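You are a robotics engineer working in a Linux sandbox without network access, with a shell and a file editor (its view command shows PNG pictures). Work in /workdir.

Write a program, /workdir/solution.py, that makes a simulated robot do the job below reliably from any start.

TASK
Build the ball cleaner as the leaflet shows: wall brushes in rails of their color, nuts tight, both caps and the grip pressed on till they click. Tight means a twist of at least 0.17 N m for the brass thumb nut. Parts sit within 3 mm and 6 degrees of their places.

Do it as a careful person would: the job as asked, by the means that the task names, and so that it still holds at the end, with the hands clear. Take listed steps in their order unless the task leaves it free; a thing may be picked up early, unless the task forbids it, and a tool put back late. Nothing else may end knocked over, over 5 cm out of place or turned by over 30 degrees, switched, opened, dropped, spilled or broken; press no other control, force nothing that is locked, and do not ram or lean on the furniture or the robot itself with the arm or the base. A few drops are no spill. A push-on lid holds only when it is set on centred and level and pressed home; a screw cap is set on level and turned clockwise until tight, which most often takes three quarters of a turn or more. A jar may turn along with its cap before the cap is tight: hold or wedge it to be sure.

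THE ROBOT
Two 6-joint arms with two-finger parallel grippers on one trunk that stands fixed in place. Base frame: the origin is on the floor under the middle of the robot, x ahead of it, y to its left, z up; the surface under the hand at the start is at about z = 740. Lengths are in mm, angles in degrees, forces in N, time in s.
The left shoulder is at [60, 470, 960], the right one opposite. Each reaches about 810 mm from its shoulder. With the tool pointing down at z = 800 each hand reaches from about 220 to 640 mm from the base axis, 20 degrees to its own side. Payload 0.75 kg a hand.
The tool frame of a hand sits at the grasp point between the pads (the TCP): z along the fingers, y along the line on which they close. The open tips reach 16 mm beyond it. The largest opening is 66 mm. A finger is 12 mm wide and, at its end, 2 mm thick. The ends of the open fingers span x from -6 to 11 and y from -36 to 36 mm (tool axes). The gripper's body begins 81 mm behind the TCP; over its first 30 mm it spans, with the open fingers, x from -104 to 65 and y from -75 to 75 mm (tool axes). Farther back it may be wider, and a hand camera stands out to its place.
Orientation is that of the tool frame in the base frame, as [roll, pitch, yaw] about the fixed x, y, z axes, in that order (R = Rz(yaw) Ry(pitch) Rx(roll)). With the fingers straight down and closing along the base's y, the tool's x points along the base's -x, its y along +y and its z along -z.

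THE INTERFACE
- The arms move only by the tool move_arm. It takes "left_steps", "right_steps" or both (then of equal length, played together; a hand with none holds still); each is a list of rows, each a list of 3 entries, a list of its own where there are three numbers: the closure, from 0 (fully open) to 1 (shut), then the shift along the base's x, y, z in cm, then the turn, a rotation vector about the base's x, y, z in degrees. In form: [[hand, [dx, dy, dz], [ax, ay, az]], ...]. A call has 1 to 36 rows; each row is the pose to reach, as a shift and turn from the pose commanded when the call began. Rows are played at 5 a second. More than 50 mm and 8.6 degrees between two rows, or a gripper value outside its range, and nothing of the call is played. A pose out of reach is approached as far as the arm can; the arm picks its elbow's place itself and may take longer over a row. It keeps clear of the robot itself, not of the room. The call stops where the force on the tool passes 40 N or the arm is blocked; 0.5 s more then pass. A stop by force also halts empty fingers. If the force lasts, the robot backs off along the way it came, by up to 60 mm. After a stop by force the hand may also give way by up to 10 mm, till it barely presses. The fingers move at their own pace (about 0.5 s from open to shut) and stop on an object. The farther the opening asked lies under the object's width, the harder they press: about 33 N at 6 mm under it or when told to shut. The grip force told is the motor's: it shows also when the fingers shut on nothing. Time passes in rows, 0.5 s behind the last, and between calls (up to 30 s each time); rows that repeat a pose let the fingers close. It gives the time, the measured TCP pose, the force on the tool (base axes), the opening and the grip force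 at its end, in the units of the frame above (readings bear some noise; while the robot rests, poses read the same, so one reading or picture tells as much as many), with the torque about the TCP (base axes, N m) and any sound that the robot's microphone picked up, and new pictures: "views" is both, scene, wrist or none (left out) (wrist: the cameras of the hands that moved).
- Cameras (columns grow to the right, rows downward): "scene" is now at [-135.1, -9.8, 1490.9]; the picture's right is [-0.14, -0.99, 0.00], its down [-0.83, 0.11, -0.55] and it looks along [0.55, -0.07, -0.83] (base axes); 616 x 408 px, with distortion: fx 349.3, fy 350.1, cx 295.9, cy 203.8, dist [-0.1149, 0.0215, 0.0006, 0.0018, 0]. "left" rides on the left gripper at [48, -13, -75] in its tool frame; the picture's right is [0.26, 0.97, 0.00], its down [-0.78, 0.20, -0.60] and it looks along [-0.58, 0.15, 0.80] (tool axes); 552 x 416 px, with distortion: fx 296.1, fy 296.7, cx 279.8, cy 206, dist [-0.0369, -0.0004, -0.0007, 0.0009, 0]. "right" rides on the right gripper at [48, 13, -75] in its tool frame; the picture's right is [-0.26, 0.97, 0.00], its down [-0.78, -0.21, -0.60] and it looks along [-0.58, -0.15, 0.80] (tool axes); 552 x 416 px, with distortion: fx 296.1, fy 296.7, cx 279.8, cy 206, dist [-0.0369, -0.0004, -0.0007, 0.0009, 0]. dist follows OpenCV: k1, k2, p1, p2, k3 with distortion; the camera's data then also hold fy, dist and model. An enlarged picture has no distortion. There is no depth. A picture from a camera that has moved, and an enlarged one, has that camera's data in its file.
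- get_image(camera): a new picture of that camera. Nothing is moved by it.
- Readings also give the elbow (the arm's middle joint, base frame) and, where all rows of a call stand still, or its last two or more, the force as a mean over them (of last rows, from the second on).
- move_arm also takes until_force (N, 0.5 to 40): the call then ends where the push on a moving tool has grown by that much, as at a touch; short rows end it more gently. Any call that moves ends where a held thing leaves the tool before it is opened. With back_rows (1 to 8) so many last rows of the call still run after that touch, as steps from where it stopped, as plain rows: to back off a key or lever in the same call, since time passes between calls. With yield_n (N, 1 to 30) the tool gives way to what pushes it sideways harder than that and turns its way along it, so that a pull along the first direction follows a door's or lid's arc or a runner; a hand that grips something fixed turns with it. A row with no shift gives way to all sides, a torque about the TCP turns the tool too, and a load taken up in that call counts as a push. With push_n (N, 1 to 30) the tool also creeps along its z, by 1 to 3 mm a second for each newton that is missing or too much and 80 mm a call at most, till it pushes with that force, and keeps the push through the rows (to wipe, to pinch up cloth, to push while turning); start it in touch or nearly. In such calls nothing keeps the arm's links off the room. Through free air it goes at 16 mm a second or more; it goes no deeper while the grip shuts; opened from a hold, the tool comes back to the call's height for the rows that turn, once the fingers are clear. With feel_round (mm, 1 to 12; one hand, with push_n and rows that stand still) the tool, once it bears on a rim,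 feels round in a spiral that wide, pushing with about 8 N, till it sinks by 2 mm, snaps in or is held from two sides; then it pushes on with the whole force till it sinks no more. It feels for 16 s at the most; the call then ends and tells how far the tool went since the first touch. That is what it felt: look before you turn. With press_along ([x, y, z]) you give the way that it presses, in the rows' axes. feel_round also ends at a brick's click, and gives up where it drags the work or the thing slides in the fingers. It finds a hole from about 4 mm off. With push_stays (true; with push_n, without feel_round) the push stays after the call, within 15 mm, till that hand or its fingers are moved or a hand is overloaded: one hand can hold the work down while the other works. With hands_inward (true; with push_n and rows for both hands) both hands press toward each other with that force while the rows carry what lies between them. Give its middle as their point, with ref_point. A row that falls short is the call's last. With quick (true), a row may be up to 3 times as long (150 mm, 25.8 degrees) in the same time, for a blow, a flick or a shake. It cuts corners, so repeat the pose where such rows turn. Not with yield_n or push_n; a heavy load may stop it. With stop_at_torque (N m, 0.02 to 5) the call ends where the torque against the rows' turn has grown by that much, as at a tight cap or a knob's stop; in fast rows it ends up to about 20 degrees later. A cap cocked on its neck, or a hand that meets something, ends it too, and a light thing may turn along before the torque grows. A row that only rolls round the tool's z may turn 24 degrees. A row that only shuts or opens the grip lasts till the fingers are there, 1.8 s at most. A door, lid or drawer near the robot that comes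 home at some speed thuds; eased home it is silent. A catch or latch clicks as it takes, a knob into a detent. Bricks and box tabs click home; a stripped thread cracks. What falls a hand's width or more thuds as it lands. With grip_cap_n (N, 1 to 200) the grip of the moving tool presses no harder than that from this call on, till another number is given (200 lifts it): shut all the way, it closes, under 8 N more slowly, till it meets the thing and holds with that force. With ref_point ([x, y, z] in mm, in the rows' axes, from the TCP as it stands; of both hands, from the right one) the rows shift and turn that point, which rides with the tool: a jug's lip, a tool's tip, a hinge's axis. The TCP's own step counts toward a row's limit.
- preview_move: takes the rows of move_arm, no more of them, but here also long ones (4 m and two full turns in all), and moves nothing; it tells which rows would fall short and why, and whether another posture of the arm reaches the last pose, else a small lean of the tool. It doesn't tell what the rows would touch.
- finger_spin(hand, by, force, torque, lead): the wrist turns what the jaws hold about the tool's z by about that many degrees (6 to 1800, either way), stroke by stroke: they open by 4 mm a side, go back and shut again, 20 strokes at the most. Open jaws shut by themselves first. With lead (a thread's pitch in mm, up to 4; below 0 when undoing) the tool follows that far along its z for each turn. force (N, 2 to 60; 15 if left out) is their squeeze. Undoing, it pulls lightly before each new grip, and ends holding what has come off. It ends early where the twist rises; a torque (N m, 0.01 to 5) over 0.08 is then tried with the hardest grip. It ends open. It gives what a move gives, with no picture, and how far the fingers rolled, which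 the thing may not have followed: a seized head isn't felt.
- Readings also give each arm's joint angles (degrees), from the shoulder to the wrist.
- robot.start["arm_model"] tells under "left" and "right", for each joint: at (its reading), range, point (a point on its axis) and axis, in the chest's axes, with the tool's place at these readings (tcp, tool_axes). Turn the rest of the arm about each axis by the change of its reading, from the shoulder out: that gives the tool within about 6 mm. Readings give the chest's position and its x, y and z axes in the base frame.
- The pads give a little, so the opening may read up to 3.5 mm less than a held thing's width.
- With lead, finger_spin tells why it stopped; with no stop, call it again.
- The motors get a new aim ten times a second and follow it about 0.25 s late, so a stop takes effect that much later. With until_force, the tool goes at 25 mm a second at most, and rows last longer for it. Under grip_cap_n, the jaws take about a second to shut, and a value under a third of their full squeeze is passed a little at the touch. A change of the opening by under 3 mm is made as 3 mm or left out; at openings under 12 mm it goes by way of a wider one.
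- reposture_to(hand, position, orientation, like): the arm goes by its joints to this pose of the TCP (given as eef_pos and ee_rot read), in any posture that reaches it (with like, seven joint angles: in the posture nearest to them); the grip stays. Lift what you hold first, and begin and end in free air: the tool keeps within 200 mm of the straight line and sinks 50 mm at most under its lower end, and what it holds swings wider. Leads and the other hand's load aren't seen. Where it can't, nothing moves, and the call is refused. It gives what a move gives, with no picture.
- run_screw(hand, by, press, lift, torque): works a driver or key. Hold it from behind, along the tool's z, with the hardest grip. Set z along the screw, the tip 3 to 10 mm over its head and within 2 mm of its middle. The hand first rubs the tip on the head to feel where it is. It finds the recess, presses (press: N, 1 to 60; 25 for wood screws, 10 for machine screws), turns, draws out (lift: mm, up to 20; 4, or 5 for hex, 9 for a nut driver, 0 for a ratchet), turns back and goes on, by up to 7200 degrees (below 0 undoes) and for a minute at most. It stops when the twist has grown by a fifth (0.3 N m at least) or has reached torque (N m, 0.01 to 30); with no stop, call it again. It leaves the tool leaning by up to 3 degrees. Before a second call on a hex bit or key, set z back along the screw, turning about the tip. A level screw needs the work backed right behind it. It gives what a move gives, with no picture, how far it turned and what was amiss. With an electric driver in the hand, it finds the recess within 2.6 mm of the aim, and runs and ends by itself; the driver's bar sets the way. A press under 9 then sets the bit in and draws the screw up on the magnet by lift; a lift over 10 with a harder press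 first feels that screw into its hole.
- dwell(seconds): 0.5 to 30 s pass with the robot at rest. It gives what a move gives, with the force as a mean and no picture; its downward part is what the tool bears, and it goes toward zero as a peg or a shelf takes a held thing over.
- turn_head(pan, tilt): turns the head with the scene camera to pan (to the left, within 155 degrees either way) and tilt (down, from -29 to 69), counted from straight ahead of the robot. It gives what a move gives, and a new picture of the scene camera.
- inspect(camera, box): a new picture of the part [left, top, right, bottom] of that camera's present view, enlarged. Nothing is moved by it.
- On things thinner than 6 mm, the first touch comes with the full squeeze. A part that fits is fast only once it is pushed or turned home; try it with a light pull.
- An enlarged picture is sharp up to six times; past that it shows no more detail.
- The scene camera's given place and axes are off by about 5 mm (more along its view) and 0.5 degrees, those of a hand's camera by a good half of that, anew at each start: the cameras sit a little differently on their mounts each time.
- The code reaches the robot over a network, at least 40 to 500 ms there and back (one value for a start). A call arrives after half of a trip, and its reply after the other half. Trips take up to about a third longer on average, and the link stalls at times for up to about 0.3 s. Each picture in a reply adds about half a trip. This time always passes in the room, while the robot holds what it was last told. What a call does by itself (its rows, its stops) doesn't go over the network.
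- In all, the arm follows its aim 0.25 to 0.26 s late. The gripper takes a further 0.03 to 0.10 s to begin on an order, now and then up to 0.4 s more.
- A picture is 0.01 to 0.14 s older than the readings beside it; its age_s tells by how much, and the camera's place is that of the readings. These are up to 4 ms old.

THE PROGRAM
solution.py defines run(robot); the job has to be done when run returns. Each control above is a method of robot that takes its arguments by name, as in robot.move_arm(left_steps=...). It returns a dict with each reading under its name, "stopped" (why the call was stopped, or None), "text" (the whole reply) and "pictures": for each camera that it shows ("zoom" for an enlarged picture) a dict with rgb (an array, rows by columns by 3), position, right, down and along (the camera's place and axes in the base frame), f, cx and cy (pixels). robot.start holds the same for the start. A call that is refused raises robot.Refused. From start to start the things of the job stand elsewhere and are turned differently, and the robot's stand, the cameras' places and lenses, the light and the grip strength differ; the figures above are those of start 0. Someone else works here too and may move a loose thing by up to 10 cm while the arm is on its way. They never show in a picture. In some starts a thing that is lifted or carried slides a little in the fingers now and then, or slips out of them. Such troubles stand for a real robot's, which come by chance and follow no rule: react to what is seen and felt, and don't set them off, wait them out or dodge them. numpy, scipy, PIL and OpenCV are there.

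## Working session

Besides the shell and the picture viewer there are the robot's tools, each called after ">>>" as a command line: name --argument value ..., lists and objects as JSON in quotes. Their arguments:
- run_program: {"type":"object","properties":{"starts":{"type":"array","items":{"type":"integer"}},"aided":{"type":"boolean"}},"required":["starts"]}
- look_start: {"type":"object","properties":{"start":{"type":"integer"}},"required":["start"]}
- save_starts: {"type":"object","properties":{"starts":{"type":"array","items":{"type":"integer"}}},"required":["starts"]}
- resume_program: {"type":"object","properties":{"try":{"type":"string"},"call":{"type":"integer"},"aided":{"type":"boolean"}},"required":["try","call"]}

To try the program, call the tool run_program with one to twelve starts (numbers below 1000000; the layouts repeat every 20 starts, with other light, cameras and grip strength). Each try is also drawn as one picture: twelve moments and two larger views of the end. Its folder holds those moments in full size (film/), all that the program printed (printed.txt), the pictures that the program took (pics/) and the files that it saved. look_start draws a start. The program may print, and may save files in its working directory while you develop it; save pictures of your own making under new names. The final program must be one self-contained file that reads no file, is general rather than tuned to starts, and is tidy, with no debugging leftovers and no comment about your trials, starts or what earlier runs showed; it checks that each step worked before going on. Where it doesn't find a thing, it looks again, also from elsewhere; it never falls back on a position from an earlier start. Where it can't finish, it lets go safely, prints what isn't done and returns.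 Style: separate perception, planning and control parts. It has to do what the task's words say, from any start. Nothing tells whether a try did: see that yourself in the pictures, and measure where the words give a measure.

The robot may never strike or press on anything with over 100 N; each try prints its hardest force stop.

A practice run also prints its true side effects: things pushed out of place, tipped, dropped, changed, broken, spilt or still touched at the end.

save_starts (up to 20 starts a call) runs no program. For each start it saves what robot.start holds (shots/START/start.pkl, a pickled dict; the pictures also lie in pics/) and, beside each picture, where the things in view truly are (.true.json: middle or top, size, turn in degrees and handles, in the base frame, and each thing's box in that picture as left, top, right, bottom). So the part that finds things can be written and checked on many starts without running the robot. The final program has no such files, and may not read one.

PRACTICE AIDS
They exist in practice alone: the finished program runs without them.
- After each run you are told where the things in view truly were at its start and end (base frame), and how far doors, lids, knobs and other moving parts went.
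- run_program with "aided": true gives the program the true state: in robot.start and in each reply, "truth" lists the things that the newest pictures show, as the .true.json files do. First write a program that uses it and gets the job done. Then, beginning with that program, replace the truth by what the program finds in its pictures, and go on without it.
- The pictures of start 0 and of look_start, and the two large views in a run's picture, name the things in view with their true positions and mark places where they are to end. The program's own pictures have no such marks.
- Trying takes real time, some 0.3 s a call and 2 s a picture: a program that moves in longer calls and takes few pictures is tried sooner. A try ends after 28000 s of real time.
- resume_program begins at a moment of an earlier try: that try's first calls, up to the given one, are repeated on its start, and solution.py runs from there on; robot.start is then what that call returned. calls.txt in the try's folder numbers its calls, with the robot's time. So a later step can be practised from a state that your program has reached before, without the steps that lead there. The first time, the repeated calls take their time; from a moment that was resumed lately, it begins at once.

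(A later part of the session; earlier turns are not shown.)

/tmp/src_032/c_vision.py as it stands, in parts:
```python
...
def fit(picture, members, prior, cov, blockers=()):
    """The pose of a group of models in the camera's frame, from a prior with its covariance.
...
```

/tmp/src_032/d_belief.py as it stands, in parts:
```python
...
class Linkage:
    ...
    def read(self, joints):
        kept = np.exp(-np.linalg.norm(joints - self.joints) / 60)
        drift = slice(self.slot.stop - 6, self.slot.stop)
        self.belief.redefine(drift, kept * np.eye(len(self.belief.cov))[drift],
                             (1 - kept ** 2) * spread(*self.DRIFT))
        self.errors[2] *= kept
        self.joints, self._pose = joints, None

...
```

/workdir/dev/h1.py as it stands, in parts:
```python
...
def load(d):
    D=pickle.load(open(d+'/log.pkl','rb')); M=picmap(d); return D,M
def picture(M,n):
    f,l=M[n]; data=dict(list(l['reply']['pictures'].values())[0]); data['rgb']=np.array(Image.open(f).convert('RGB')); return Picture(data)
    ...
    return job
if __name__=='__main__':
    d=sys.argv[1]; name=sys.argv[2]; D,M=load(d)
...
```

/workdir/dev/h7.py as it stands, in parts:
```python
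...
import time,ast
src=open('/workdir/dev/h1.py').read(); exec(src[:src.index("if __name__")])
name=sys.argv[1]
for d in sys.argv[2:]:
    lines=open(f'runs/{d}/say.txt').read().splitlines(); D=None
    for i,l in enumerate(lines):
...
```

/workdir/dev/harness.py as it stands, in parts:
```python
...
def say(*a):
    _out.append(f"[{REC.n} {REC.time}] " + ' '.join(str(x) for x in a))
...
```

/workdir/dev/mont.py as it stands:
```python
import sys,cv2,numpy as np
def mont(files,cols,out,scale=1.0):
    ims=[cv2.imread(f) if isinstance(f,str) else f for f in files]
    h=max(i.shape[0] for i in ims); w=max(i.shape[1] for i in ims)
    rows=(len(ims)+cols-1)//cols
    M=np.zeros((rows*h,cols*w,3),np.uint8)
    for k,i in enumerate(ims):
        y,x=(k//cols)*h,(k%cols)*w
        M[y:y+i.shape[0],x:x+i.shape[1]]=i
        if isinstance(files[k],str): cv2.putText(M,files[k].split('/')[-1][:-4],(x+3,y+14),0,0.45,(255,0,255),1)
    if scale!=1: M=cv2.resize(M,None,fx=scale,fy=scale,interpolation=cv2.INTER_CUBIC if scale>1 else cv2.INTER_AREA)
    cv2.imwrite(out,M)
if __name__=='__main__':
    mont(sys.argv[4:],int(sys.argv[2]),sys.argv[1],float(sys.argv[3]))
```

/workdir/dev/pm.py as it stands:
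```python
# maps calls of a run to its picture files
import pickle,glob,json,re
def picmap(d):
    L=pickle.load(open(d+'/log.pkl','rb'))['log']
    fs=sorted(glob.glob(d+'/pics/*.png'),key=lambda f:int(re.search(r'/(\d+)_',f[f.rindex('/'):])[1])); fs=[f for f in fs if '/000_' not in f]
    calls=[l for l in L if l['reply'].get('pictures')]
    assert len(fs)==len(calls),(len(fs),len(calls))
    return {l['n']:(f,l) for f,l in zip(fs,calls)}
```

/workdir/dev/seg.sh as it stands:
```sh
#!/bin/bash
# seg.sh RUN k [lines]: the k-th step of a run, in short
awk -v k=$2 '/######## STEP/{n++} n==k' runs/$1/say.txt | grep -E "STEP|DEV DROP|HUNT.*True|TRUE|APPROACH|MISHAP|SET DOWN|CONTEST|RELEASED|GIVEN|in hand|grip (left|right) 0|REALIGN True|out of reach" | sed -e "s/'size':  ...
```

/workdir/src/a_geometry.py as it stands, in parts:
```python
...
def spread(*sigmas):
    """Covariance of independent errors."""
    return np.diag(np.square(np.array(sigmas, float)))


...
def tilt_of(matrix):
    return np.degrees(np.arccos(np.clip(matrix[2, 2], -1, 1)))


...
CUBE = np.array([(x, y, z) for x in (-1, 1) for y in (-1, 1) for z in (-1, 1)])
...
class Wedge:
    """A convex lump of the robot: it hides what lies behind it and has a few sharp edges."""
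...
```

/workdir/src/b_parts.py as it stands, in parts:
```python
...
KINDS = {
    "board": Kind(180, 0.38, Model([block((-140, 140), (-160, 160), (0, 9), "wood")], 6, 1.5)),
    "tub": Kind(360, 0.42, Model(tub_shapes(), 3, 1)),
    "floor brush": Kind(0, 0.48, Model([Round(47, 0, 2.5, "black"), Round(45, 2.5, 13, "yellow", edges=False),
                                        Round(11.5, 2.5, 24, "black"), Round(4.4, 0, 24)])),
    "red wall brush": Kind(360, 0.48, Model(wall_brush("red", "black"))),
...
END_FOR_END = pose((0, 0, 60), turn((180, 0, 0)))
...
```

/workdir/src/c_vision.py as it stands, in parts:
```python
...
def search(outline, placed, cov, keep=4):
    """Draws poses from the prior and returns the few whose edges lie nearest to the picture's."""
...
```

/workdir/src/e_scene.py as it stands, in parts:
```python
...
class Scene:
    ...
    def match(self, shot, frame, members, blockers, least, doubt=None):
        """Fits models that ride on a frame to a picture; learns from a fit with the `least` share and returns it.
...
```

```bash
cd /workdir; echo == 143; dev/seg.sh 032_start143 2 16; dev/seg.sh 032_start143 3 26; echo == 152; dev/seg.sh 032_start152 2 26
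```

```text
== 143
[103 194.4] ######## STEP blue wall brush
[103 194.4] ===== APPROACH blue wall brush left [-1. 0. 55.] yaw 0 lean 34 tilt 34 w 40 at [672. 194. 749.]
[111 206.1] grip left 0 -> 38.8 24.0 [-2.2 2.3 1. ]
[113 207.5] in hand [ 0.3 -0.1 -0.3 -0. -0.9 -0.4]
[115 211.4] grip left 0 -> 0.0 18.9 [ 8.8 -6.7 -0.5]
[115 211.4] DEV DROP blue wall brush from [605. 122. 866.]
[115 211.4] MISHAP the blue wall brush was let go
[124 217.2] TRUE {'centre': [528.0, 186.0, 779.0], 'yaw': -89.0, 'tilt': 0
[124 217.2] TRUE {'centre': [625.0, 336.0, 769.0], 'yaw': -59.0, 'tilt': 90
[139 217.2] TRUE {'centre': [528.0, 186.0, 779.0], 'yaw': -89.0, 'tilt': 0
[143 217.2] CONTEST 0.0
[143 217.2] HUNT blue wall brush [578 390] True [593.2 325.3 776.3] tilt 91 10s
[143 217.2] TRUE {'centre': [528.0, 186.0, 779.0], 'yaw': -89.0, 'tilt': 0
[143 217.2] TRUE {'centre': [625.0, 336.0, 769.0], 'yaw': -59.0, 'tilt': 90
[143 217.2] ===== APPROACH blue wall brush left [-4. 0. 6.] yaw 180 lean 90 tilt 2 w 40 at [593. 325. 776.]
[150 312.2] CONTEST 0.0
[186 399.8] ######## STEP red wall brush
[186 399.8] ===== APPROACH red wall brush left [-1. 0. 55.] yaw 0 lean 10 tilt 10 w 40 at [461. 191. 748.]
[193 409.7] grip left 0 -> 39.1 24.0 [ 2.3 -2.3 -0.5]
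[195 411.1] in hand [ 0.2 0.4 1.5 0.5 -0.8 -0.2]
[197 415.3] grip left 0 -> 0.0 18.8 [-3.9 3.6 0.1]
[197 415.3] DEV DROP red wall brush from [442. 168. 865.]
[197 415.3] MISHAP the red wall brush was let go
[206 420.1] CONTEST 0.0
[206 420.1] HUNT red wall brush [442. 168.] True [492.5 255. 760.2] tilt 89 11s
[206 420.1] TRUE {'centre': [466.0, 254.0, 757.0], 'yaw': -98.0, 'tilt': 90
[206 420.1] ===== APPROACH red wall brush left [-4. 0. 30.] yaw -100 lean 90 tilt 11 w 60 at [493. 255. 760.]
[213 458.1] CONTEST 0.0
[215 461.5] grip left 0 -> 58.9 24.4 [ 2.4 -2. 5.6]
[217 462.9] in hand [ 0.9 -0.3 0.1 -0.1 -0.4 1.3]
[217 462.9] SET DOWN red wall brush [485. 10. 752.] tilt 90
[225 486.8] RELEASED red wall brush [-0.8 0.7 -1.9 0.1 0.7 1.7]
[225 486.8] ===== APPROACH red wall brush left [-4. 0. 54.] yaw 0 lean 60 tilt 29 w 40 at [486. 8. 752.]
[230 500.4] CONTEST 0.0
[232 503.7] grip left 0 -> 39.1 23.9 [-2.9 2.1 2.8]
[234 505.2] in hand [-1. -0.8 -0.2 -0.7 0.5 -0.2]
[234 505.2] SET DOWN red wall brush [485. -40. 740.] tilt 0
[243 526.4] MISHAP the red wall brush is not where it was
[243 526.4] RELEASED red wall brush [0. 0. 0. 0. 0. 0.]
[251 533.7] CONTEST 0.0
[251 533.7] HUNT red wall brush [485. -40.] True [ 477.5 -106.1 755.3] tilt 90 10s
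[251 533.7] TRUE {'centre': [479.0, -80.0, 748.0], 'yaw': -2.0, 'tilt': 90
== 152
[99 205.6] ######## STEP blue wall brush
[99 205.6] ===== APPROACH blue wall brush left [-1. 0. 55.] yaw 0 lean 34 tilt 34 w 40 at [667. 181. 747.]
[107 219.4] grip left 0 -> 38.9 32.8 [ 0.9 -1.2 4.2]
[109 220.9] in hand [ 0.7 -0.2 -0.4 -0.2 -0.7 -0.2]
[111 224.9] grip left 0 -> 0.0 26.3 [ 2.6 -2.9 -2.7]
[111 224.9] DEV DROP blue wall brush from [621. 132. 862.]
[111 224.9] MISHAP the blue wall brush was let go
[120 230.7] CONTEST 0.0
[120 230.7] HUNT blue wall brush [621. 132.] True [635.4 182. 759. ] tilt 90 15s
[120 230.7] TRUE {'centre': [522.0, 177.0, 779.0], 'yaw': -89.0, 'tilt': 0
[120 230.7] TRUE {'centre': [619.0, 153.0, 758.0], 'yaw': -24.0, 'tilt': 90
[120 230.7] MISHAP no hand can bring the blue wall brush to its place
[128 250.6] CONTEST 0.0
[128 250.6] HUNT blue wall brush [635. 182.] True [611.1 127.2 759.2] tilt 90 9s
[128 250.6] TRUE {'centre': [522.0, 177.0, 779.0], 'yaw': -89.0, 'tilt': 0
[128 250.6] TRUE {'centre': [619.0, 153.0, 758.0], 'yaw': -24.0, 'tilt': 90
[128 250.6] MISHAP no hand can bring the blue wall brush to its place
[136 265.0] CONTEST 0.0
[136 265.0] HUNT blue wall brush [611. 127.] True [635.6 182. 758.9] tilt 90 17s
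[136 265.0] TRUE {'centre': [522.0, 177.0, 779.0], 'yaw': -89.0, 'tilt': 0
[136 265.0] TRUE {'centre': [619.0, 153.0, 758.0], 'yaw': -24.0, 'tilt': 90
[136 265.0] MISHAP no hand can bring the blue wall brush to its place
[144 287.7] CONTEST 0.0
[144 287.7] HUNT blue wall brush [636. 182.] True [611. 127.2 759.4] tilt 90 9s
[144 287.7] TRUE {'centre': [522.0, 177.0, 779.0], 'yaw': -89.0, 'tilt': 0
[144 287.7] TRUE {'centre': [619.0, 153.0, 758.0], 'yaw': -24.0, 'tilt': 90
```

```bash
cd /workdir; dev/seg.sh 032_start143 2 40 | tail -n +16 | head -12; echo; dev/seg.sh 032_start143 3 60 | tail -n +26 | head -24; grep -n "^\[15[0-9] " runs/032_start143/say.txt | cut -c1-260 | grep -v fit | head -14
```

```text
[150 312.2] CONTEST 0.0
[154 317.6] grip left 0 -> 39.1 24.1 [-5.1 1.5 -0.7]
[156 319.0] in hand [-1.3 0.3 -1.2 1.1 -0.7 1.2]
[156 319.0] SET DOWN blue wall brush [315. 120. 753.] tilt 90
[166 338.9] RELEASED blue wall brush [-0.3 -0.1 0.4 -0.1 -1.4 0. ]
[166 338.9] ===== APPROACH blue wall brush left [-4. 0. 54.] yaw 180 lean 60 tilt 31 w 40 at [315. 120. 752.]
[167 342.5] >> move_arm None || left hand out of reach, approached as far as the arm can: row 12 (row 12: the arm would meet the robot's body; short by 9.0 mm and 0.0 deg
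[167 342.5] MISHAP a move was stopped: out of reach
[172 350.2] ===== APPROACH blue wall brush left [-4. 0. 54.] yaw 180 lean 60 tilt 31 w 40 at [315. 120. 752.]
[173 359.3] >> move_arm None || left hand out of reach, approached as far as the arm can: row 29 (row 29: the arm would meet the robot's body; short by 4.0 mm and 0.0 deg
[173 359.3] MISHAP a move was stopped: out of reach
[178 367.1] ===== APPROACH blue wall brush left [-4. 0. 54.] yaw 180 lean 60 tilt 31 w 40 at [315. 120. 752.]

[251 533.7] TRUE {'centre': [479.0, -80.0, 748.0], 'yaw': -2.0, 'tilt': 90
[251 533.7] TRUE {'centre': [341.0, -84.0, 786.0], 'yaw': 49.0, 'tilt': 180
[251 533.7] ===== APPROACH red wall brush left [ 1. 0. 55.] yaw 180 lean 42 tilt 48 w 40 at [ 477. -106. 755.]
[257 563.9] CONTEST 0.0
[259 567.4] grip left 0 -> 39.1 24.2 [-7.9 7.2 3.4]
[261 568.9] in hand [0.3 0.8 0. 0.8 0. 0.4]
[261 568.9] SET DOWN red wall brush [485. -40. 740.] tilt 0
[271 592.0] MISHAP the red wall brush is not where it was
[271 592.0] RELEASED red wall brush [0. 0. 0. 0. 0. 0.]
[279 599.1] CONTEST 0.0
[279 599.1] HUNT red wall brush [485. -40.] True [ 485.8 -122.3 754.4] tilt 90 11s
[279 599.1] TRUE {'centre': [486.0, -96.0, 748.0], 'yaw': 179.0, 'tilt': 90
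[279 599.1] TRUE {'centre': [341.0, -84.0, 786.0], 'yaw': 49.0, 'tilt': 180
[279 599.1] ===== APPROACH red wall brush left [-4. 0. 54.] yaw 0 lean 40 tilt 50 w 40 at [ 486. -122. 754.]
[284 627.4] CONTEST 0.0
[286 630.8] grip left 0 -> 39.1 23.8 [-9.8 8.3 2.7]
[288 632.2] in hand [ 1.6 0.4 0.9 0.4 -0.2 0.4]
[288 632.2] SET DOWN red wall brush [485. -40. 740.] tilt 0
[298 656.3] MISHAP the red wall brush is not where it was
[298 656.3] RELEASED red wall brush [0. 0. 0. 0. 0. 0.]
[306 663.6] CONTEST 0.0
[306 663.6] HUNT red wall brush [485. -40.] True [ 481.4 -105.2 755.7] tilt 90 8s
[306 663.6] TRUE {'centre': [482.0, -79.0, 748.0], 'yaw': -1.0, 'tilt': 90
[306 663.6] TRUE {'centre': [341.0, -84.0, 786.0], 'yaw': 49.0, 'tilt': 180
261:[150 312.2]   CONTEST 0.0
262:[150 312.2]   REALIGN False
263:[151 314.1] move l by [  0.9  -0.4 -16.7] off [ 1.9 -0.2  3. ] Fz 2.6 w 50.5
264:[152 315.1] move l by [-1.9  0.2 -3.1] off [-0.9  0.5 -0.3] Fz 1.4 w 50.5
265:[153 316.1] move l by [ 1.  -0.5  0.3] off [1.4 0.2 1.5] Fz -0.5 w 50.5
266:[154 317.6] grip left 0 -> 39.1 24.1 [-5.1  1.5 -0.7]
267:[155 319.0] move l by [-0. -0. 28.] off [ 0.9 -0.3 -0.9] Fz -3.2 w 39.1
269:[156 319.0]   in hand [-1.3  0.3 -1.2  1.1 -0.7  1.2]
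270:[156 319.0]   SET DOWN blue wall brush [315. 120. 753.] tilt 90
271:[158 330.8] move l by [-303.1 -212.9  -22. ] off [0.4 1.1 0.7] Fz 1.9 w 39.1
```

```bash
cd /workdir; dev/seg.sh 032_start143 1 40 | tail -n +7 | cut -c1-130; grep -h "TRUTH.*wall brush" runs/032_start1{40,43,46,49,52}/say.txt | grep -c "tilt': 1[0-9][0-9]"; grep -l "TRUTH.*wall brush.*tilt': 1[0-9][0-9]" runs/032*/say.txt
```

```text
[50 102.5] MISHAP the red wall brush was let go
[59 107.9] CONTEST 0.0
[59 107.9] HUNT red wall brush [550. 147.] True [550.5 251.1 762. ] tilt 90 19s
[59 107.9] TRUE {'centre': [458.0, 186.0, 779.0], 'yaw': -90.0, 'tilt': 0
[59 107.9] TRUE {'centre': [555.0, 216.0, 758.0], 'yaw': -174.0, 'tilt': 90
[59 107.9] ===== APPROACH red wall brush left [-4. 0. 6.] yaw 180 lean 100 tilt 10 w 40 at [550. 251. 762.]
[64 137.6] CONTEST 0.0
[67 141.9] grip left 0 -> 39.1 23.8 [ 0.5 0. -2.5]
[69 143.3] in hand [ 2.5 0.1 0.2 -0.6 -0.5 0.3]
[69 143.3] SET DOWN red wall brush [485. 70. 752.] tilt 90
[77 156.2] RELEASED red wall brush [-0.2 -0.2 0.5 -0.3 -1.4 0. ]
[77 156.2] ===== APPROACH red wall brush right [-4. 0. 54.] yaw 0 lean 40 tilt 51 w 40 at [485. 69. 752.]
[84 170.0] CONTEST 0.0
[87 174.4] grip right 0 -> 39.1 24.3 [ 3.8 3.1 -0.2]
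[89 175.8] in hand [-0.6 0.8 0.7 0.7 0.2 0.8]
[92 182.2] CONTEST 0.35
[103 194.4] RELEASED red wall brush [ 0.2 0.1 -2.2 -0.4 -0.2 1.2]
9
runs/032_start143/say.txt
runs/032_start146/say.txt
```

```bash
cd /workdir; grep -n "TRUTH.*wall brush" runs/032_start14{3,6}/say.txt | cut -c1-150 | head -12; dev/seg.sh 032_start146 1 40 | tail -n +7 | cut -c1-130;  dev/seg.sh 032_start146 2 40 | tail -n +7 | cut -c1-130; python3 dev/mont.py /tmp/m.png 2 1.0 runs/032_start143/o_092_scene.jpg runs/032_start143/o_091_right.jpg
```

```text
runs/032_start143/say.txt:192:[103 194.4]    TRUTH red wall brush [ 36.7 -37.2  16. ] 135.0 {'tilt': 180, 'foot_top_z': [756.0, 816.0]}
runs/032_start143/say.txt:431:[225 486.8]    TRUTH red wall brush [ 36.7 -37.2  16. ] 135.0 {'tilt': 180, 'foot_top_z': [756.0, 816.0]}
runs/032_start143/say.txt:458:[243 526.4]    TRUTH red wall brush [ 36.7 -37.2  16. ] 135.0 {'tilt': 180, 'foot_top_z': [756.0, 816.0]}
runs/032_start143/say.txt:512:[271 592.0]    TRUTH red wall brush [ 36.7 -37.2  16. ] 135.0 {'tilt': 180, 'foot_top_z': [756.0, 816.0]}
runs/032_start143/say.txt:565:[298 656.3]    TRUTH red wall brush [ 36.7 -37.2  16. ] 135.0 {'tilt': 180, 'foot_top_z': [756.0, 816.0]}
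runs/032_start143/say.txt:619:[327 722.1]    TRUTH red wall brush [ 36.7 -37.2  16. ] 135.0 {'tilt': 180, 'foot_top_z': [756.0, 816.0]}
runs/032_start143/say.txt:631:[333 738.4]    TRUTH red wall brush [ 36.7 -37.2  16. ] 135.0 {'tilt': 180, 'foot_top_z': [756.0, 816.0]}
runs/032_start146/say.txt:213:[117 244.8]    TRUTH red wall brush [ 43.9 -43.3  16. ] -45.0 {'tilt': 0, 'foot_top_z': [756.0, 816.0]}
runs/032_start146/say.txt:318:[179 340.4]    TRUTH blue wall brush [36.4 37.9 16. ] -135.0 {'tilt': 180, 'foot_top_z': [756.0, 816.0]}
runs/032_start146/say.txt:496:[270 563.1]    TRUTH red wall brush [ 43.9 -43.3  16. ] -45.0 {'tilt': 0, 'foot_top_z': [756.0, 816.0]}
runs/032_start146/say.txt:497:[270 563.1]    TRUTH blue wall brush [36.4 37.9 16. ] -135.0 {'tilt': 180, 'foot_top_z': [756.0, 816.0]}
[47 101.8] MISHAP the red wall brush was let go
[56 107.2] CONTEST 0.0
[56 107.2] HUNT red wall brush [550. 141.] True [517.8 295.8 763.7] tilt 91 20s
[56 107.2] TRUE {'centre': [460.0, 185.0, 779.0], 'yaw': -90.0, 'tilt': 0
[56 107.2] TRUE {'centre': [526.0, 268.0, 757.0], 'yaw': 11.0, 'tilt': 90
[56 107.2] ===== APPROACH red wall brush left [-4. 0. 54.] yaw 0 lean 80 tilt 11 w 40 at [518. 296. 764.]
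[61 146.8] CONTEST 0.0
[63 150.1] grip left 0 -> 39.0 33.2 [-5.9 4.2 3.2]
[65 151.5] in hand [ 0.3 -0.6 0.4 -0.5 0.9 -0.6]
[65 151.5] SET DOWN red wall brush [315. 160. 752.] tilt 90
[73 175.3] RELEASED red wall brush [-0.3 -0.2 -0.4 -0. 1.1 -0.8]
[73 175.3] ===== APPROACH red wall brush left [-4. 0. 6.] yaw 180 lean 120 tilt 31 w 40 at [315. 160. 752.]
[78 187.4] CONTEST 0.0
[82 192.6] grip left 0 -> 38.7 33.1 [ 1.3 -1. 3.3]
[84 194.0] in hand [ 1.8 0.3 -1.3 0.6 -0.8 0.3]
[84 194.0] SET DOWN red wall brush [485. -10. 752.] tilt 90
[93 209.4] RELEASED red wall brush [-0.6 -0.5 2.2 -0.1 -0.6 -0.2]
[93 209.4] ===== APPROACH red wall brush right [-4. 0. 54.] yaw 0 lean 60 tilt 31 w 40 at [485. -12. 752.]
[99 221.8] CONTEST 0.0
[101 224.9] grip right 0 -> 38.7 33.0 [-5.2 -2.9 2.3]
[103 226.3] in hand [ 1.1 -0. 0.6 -0.1 0.1 0. ]
[106 232.6] CONTEST 0.44
[117 244.8] RELEASED red wall brush [-0.1 0.1 0.9 -0.2 0.2 -0.1]
[130 262.2] MISHAP the blue wall brush was let go
[139 267.7] CONTEST 0.0
[139 267.7] HUNT blue wall brush [642. 158.] True [608.2 47.2 753.9] tilt 90 11s
[139 267.7] TRUE {'centre': [529.0, 185.0, 779.0], 'yaw': -90.0, 'tilt': 0
[139 267.7] TRUE {'centre': [611.0, 75.0, 748.0], 'yaw': -8.0, 'tilt': 90
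[139 267.7] ===== APPROACH blue wall brush left [-4. 0. 30.] yaw 50 lean 90 tilt 40 w 60 at [608. 47. 754.]
[144 291.1] CONTEST 0.0
[146 294.1] grip left 0 -> 58.9 32.8 [-4.2 4.6 2.9]
[148 295.4] in hand [ 0.6 0. -0.4 -0.3 0. -0.3]
[148 295.4] SET DOWN blue wall brush [365. 130. 754.] tilt 90
[156 309.5] RELEASED blue wall brush [-0.4 0. -0.6 0. 0.5 -0.8]
[156 309.5] ===== APPROACH blue wall brush left [-4. 0. 54.] yaw 0 lean 40 tilt 50 w 40 at [365. 129. 753.]
[161 317.4] CONTEST 0.0
[163 320.5] grip left 0 -> 38.7 32.7 [-3.6 0.8 3.4]
[165 321.9] in hand [ 0.4 -0.2 0.5 -0.1 -0.1 -0.3]
[168 328.4] CONTEST 0.17
[179 340.4] RELEASED blue wall brush [ -1.6 -1. -41.7 1.6 -4.6 -0.2]
[179 340.4] MISHAP no hand can bring the blue wall brush to its place
[190 347.4] CONTEST 0.11
[190 347.4] HUNT blue wall brush [328. 12.] True [327.4 13.6 754. ] tilt 1 11s
[190 347.4] TRUE {'centre': [322.0, 10.0, 786.0], 'yaw': 139.0, 'tilt': 180
```

View /tmp/m.png

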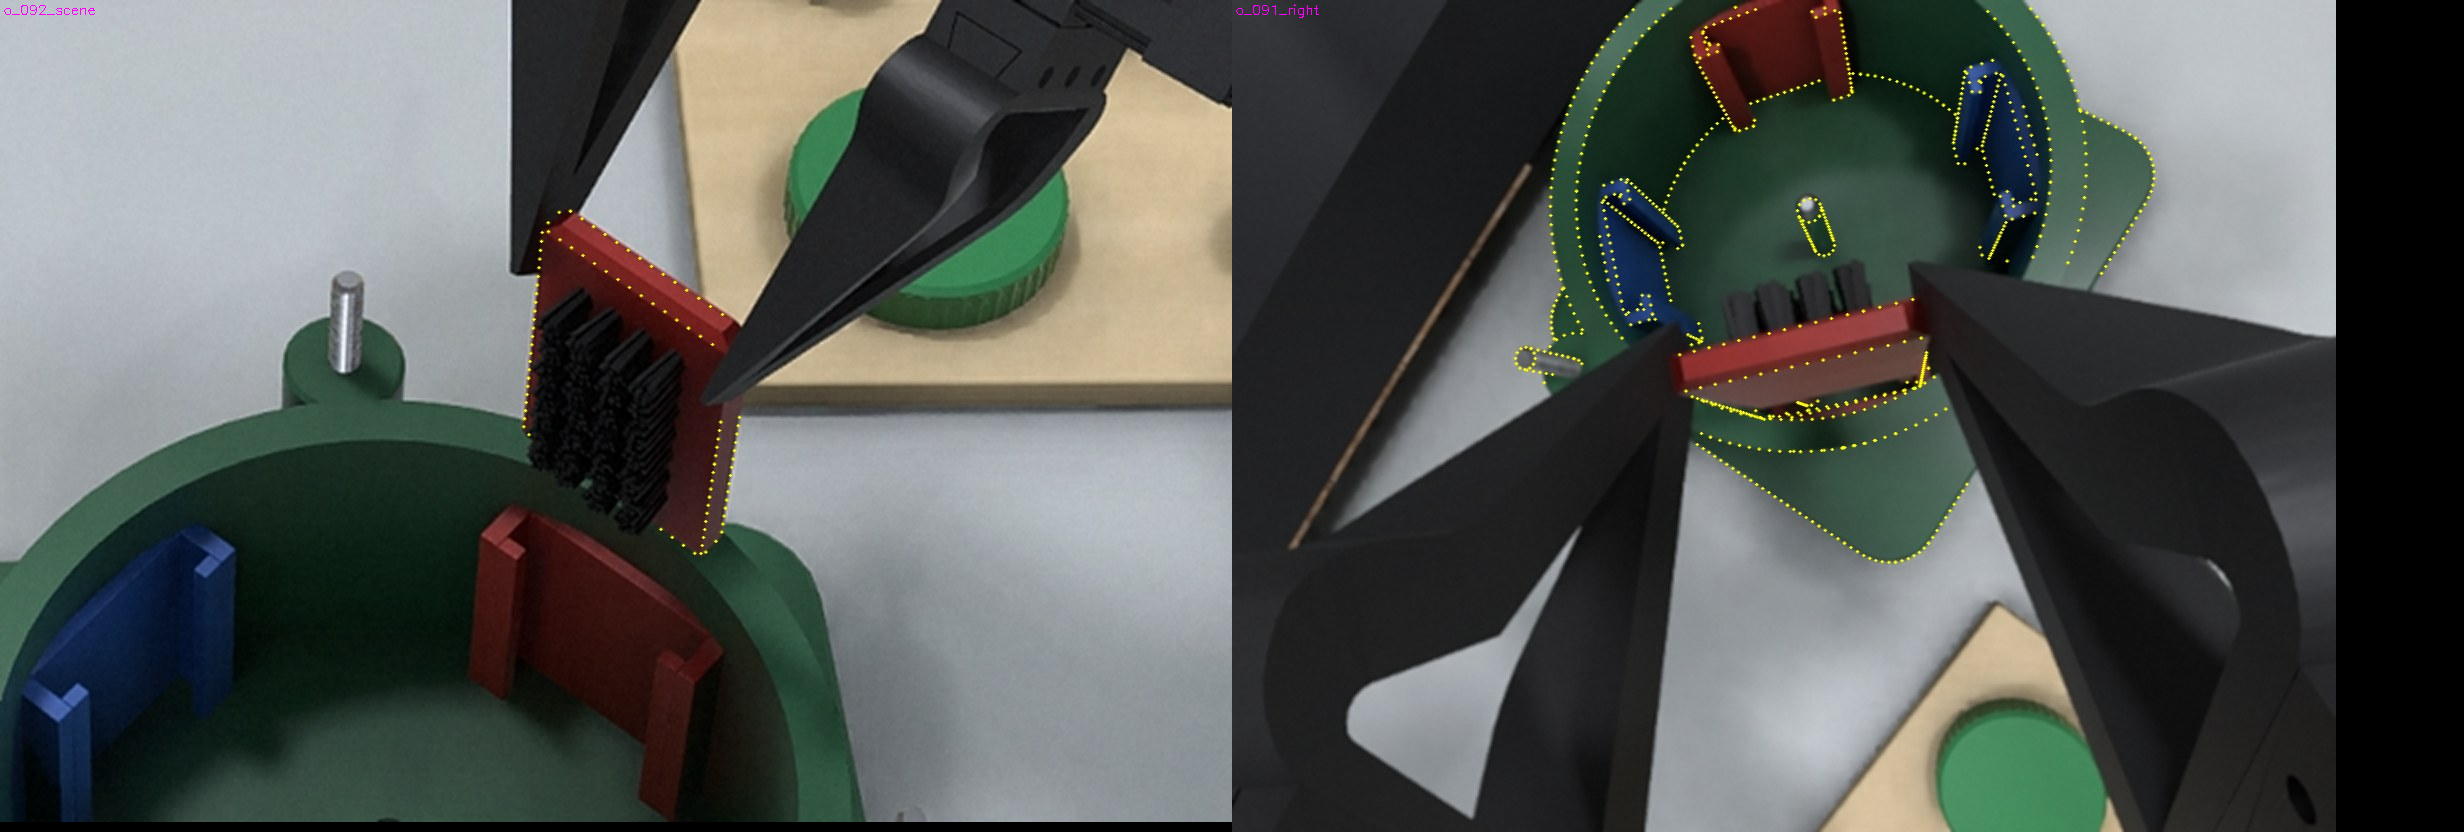

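```bash
cd /workdir; cat > dev/f2.py <<'EOF'
src=open('/workdir/dev/h1.py').read(); exec(src[:src.index("if __name__")])
def chamfer(h):
    return Wedge(CUBE,[((x,-17,h),(x,17,h)) for x in (-3,3)])
for d in sys.argv[1:]:
    lines=open(f'runs/{d}/say.txt').read().splitlines(); D,M=load('runs/'+d); N=lambda l:int(re.match(r'\[(\d+)',l)[1])
    marks=[N(l) for l in lines if '######## STEP' in l]+[9999]
    for l in [l for l in lines if 'DEV DROP' in l and 'wall' in l]:
        a=N(l); b=min(m for m in marks if m>a); name=re.search(r'DROP (\w+ wall brush)',l)[1]; model=KINDS[name].model; out=[]
        tr=[x for x in lines if 'TRUTH '+name in x and a<N(x)<=b]
        for f in D['fits']:
            if a+7<f['n']<=b and f['name']==name and f['share']>0.55 and f['n'] in M and len(out)<14 and (tilt_of(f['world'])>30 or f['world'][2,3]>790):
                pic=picture(M,f['n']); txt=''
                for h in (2.2,3):
                    r=[fit(pic,[(chamfer(h),np.eye(4))],g,spread(.15,.15,.15,.1,.1,.1),[(model,g)]) for g in (f['pose'],f['pose']@END_FOR_END)]
                    txt+=f" {r[0].share:.1f}/{r[1].share:.1f}"
                out.append(f"{f['n']}{f['cam'][0]}{'B' if f['world'][2,0]>.5 else 'b' if f['world'][2,0]<-.5 else 'U'}{txt}")
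        print(d,a,name,tr[0][-55:-28] if tr else '-','\n    ',' | '.join(out),flush=True)
EOF
python3 dev/f2.py 032_start143 032_start146 > /tmp/o1 & python3 dev/f2.py 032_start140 032_start149 032_start152 > /tmp/o2; wait; cat /tmp/o1 /tmp/o2
```

```text
032_start143 50 red wall brush 16. ] 135.0 {'tilt': 180, ' 
     59sB 0.8/0.4 0.6/0.4 | 61lB 0.9/0.8 0.8/0.4 | 63lB 0.9/0.8 0.9/0.7 | 69lB 0.8/0.9 0.2/0.9 | 71lB 0.9/0.9 0.9/0.9 | 77lB 0.9/0.9 0.9/0.7 | 80rB 1.0/0.5 0.9/1.0 | 83rB 0.9/0.0 0.9/0.0 | 89rB 0.8/0.5 0.8/0.6 | 91rU 0.8/0.0 0.8/0.0 | 92sU 0.0/0.6 0.0/0.9 | 94rU 1.0/0.9 1.0/0.0
032_start143 115 blue wall brush - 
     143sB 0.9/0.8 0.7/0.7 | 145lB 0.8/0.8 0.7/0.6 | 149lB 0.8/0.8 0.8/0.7 | 156lB 0.9/0.8 0.1/0.7 | 159lB 0.8/0.9 0.0/0.8 | 166lB 0.8/0.8 0.8/0.7
032_start143 197 red wall brush 16. ] 135.0 {'tilt': 180, ' 
     206sB 1.0/0.9 0.9/0.0 | 208lB 0.9/0.7 0.9/0.6 | 212lB 0.9/0.8 0.9/0.0 | 217lB 0.9/0.8 0.9/0.0 | 219lB 0.7/0.8 0.7/0.2 | 225lB 0.8/0.8 0.8/0.1 | 227lB 0.9/0.9 0.8/0.9 | 229lB 0.9/1.0 0.9/0.8 | 234lB 1.0/0.9 0.9/0.8 | 251sB 0.0/0.0 0.0/0.0 | 253lB 0.8/0.4 0.6/0.4 | 256lB 0.9/0.4 0.8/0.4 | 261lB 0.9/0.2 0.8/0.3 | 279sB 0.0/0.0 0.0/0.0
032_start146 47 red wall brush   16. ] -45.0 {'tilt': 0, ' 
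     56sB 0.8/0.6 0.8/0.0 | 58lB 0.8/0.8 0.7/0.8 | 60lB 0.8/0.7 0.8/0.0 | 65lB 0.9/0.6 0.9/0.0 | 67lB 0.9/0.8 0.8/0.8 | 73lB 0.8/0.9 0.7/0.8 | 75lB 0.5/0.9 0.4/0.8 | 77lB 0.7/0.9 0.7/0.9 | 84lB 0.7/0.9 0.0/0.9 | 86lB 0.1/0.9 0.1/0.9 | 93lB 0.6/0.9 0.0/0.8 | 96rB 0.9/1.0 0.9/0.8 | 98rB 0.9/1.0 0.9/0.8 | 103rB 1.0/0.9 0.9/0.9
032_start146 130 blue wall brush 6. ] -135.0 {'tilt': 180, ' 
     139sB 0.0/0.8 0.0/0.8 | 141lB 0.8/0.8 0.7/0.6 | 143lB 0.8/0.8 0.7/0.6 | 148lB 0.7/0.7 0.6/0.7 | 150lB 0.8/0.8 0.7/0.7 | 156lB 0.8/0.8 0.7/0.6 | 158lB 1.0/0.3 0.9/0.2 | 160lB 0.8/0.7 0.8/0.0 | 165lB 0.9/0.0 0.9/0.0 | 167lU 0.9/0.9 0.9/0.9 | 168sU 0.0/0.8 0.0/0.7 | 170lU 0.9/0.5 0.9/0.9
032_start146 200 red wall brush   16. ] -45.0 {'tilt': 0, ' 
     219sb 0.0/0.0 0.0/0.0 | 236sb 0.0/0.0 0.0/0.0 | 252sb 0.0/0.0 0.0/0.0 | 269sb 0.0/0.0 0.0/0.0
032_start140 53 red wall brush   16. ] -45.0 {'tilt': 1, ' 
     83lB 0.5/0.3 0.3/0.0 | 85lB 0.7/0.8 0.5/0.1 | 87lB 0.6/0.5 0.6/0.3 | 92lB 0.6/0.9 0.6/0.8 | 94lB 0.5/0.9 0.5/0.8 | 100lB 0.8/0.9 0.7/0.8 | 103rB 0.8/0.8 0.3/0.0 | 105rB 0.8/0.9 0.4/0.7 | 112rB 0.6/0.9 0.5/0.8 | 114rB 0.6/0.9 0.6/0.2 | 120rB 0.5/0.8 0.6/0.7 | 122rB 0.9/1.0 0.9/0.9 | 124rB 1.0/1.0 0.9/0.9 | 129rB 1.0/0.9 1.0/0.9
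032_start140 152 blue wall brush  16. ] -134.0 {'tilt': 0, ' 
     171lU 0.0/1.0 0.0/0.0 | 173lU 0.0/1.0 0.0/0.0
032_start140 192 red wall brush   16. ] -45.0 {'tilt': 1, ' 
     227sb 0.0/0.0 0.0/0.0 | 244sb 0.0/0.0 0.0/0.0 | 261sb 0.0/0.0 0.0/0.0
032_start149 51 red wall brush - 
     60sB 0.6/0.8 0.7/0.7 | 68sB 0.9/0.5 0.7/0.0 | 76sB 0.6/0.9 0.6/0.7 | 84sB 0.8/0.5 0.7/0.0
032_start149 98 blue wall brush - 
     107sb 0.4/0.0 0.3/0.0 | 109lb 0.5/0.0 0.2/0.0 | 113lb 0.8/0.0 0.8/0.0 | 116lb 0.0/0.6 0.0/0.8 | 120lb 0.0/0.9 0.0/0.0 | 132sb 0.4/0.0 0.3/0.0 | 140sb 0.0/0.3 0.0/0.2 | 147sb 0.0/0.4 0.0/0.4 | 149lb 0.0/0.9 0.0/0.9 | 153lb 0.0/0.7 0.0/0.8
032_start149 173 red wall brush   16. ] 135.0 {'tilt': 0, ' 
     195lU 0.0/1.0 0.0/0.8 | 197lU 0.0/1.0 0.0/0.8
032_start152 46 red wall brush   16. ] -45.0 {'tilt': 1, ' 
     55sB 0.8/0.3 0.8/0.2 | 57lB 0.9/0.1 0.8/0.2 | 65lB 0.9/0.3 0.9/0.4 | 67lB 0.9/0.8 0.9/0.6 | 73lB 0.9/0.9 0.8/0.9 | 76rB 0.8/0.0 0.7/0.1 | 78rB 0.8/0.9 0.7/0.8 | 85rB 0.9/0.9 0.8/0.0 | 88rU 0.9/0.9 0.8/0.9 | 89sU 0.0/1.0 0.0/0.9 | 91rU 0.5/0.9 0.5/0.9
032_start152 111 blue wall brush - 
     120sB 0.8/0.9 0.6/0.0 | 128sB 0.9/0.7 0.0/0.5 | 136sB 0.8/0.9 0.6/0.0 | 144sB 0.9/0.7 0.0/0.5
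032_start152 154 red wall brush   16. ] -45.0 {'tilt': 1, ' 
     162sB 0.0/0.0 0.0/0.0 | 164lB 0.9/0.6 0.9/0.5 | 167lB 1.0/0.7 0.9/0.0 | 172lB 1.0/0.0 1.0/0.0 | 191sB 0.0/0.0 0.0/0.0 | 193lB 1.0/1.0 0.9/0.9 | 195lB 0.9/0.9 0.9/0.9 | 201lB 0.9/0.0 0.9/0.0 | 221sB 0.0/0.0 0.0/0.0 | 223lB 0.8/0.4 0.6/0.0 | 225lB 0.9/0.2 0.8/0.2 | 230lB 0.9/0.4 0.8/0.5 | 248sB 0.0/0.0 0.0/0.0 | 250rB 0.0/0.8 0.0/0.1
```

```bash
cd /workdir; python3 - <<'EOF'
import subprocess,cv2,numpy as np
fs=['runs/032_start149/o_113_left.jpg','runs/032_start149/o_120_left.jpg','runs/032_start149/o_107_scene.jpg','runs/032_start152/o_089_scene.jpg','runs/032_start146/o_168_scene.jpg','runs/032_start146/o_106_scene.jpg']
ims=[]
for f in fs:
    im=cv2.imread(f)
    if im is None: print('no',f); continue
    ims.append(cv2.resize(im,(900,int(900*im.shape[0]/im.shape[1])))[:600])
H=600; ims=[np.pad(i,((0,H-i.shape[0]),(0,0),(0,0))) for i in ims]
while len(ims)%2: ims.append(0*ims[0])
cv2.imwrite('/tmp/m.png',np.vstack([np.hstack(ims[i:i+2]) for i in range(0,len(ims),2)]))
EOF
```

```text
(no output)
```

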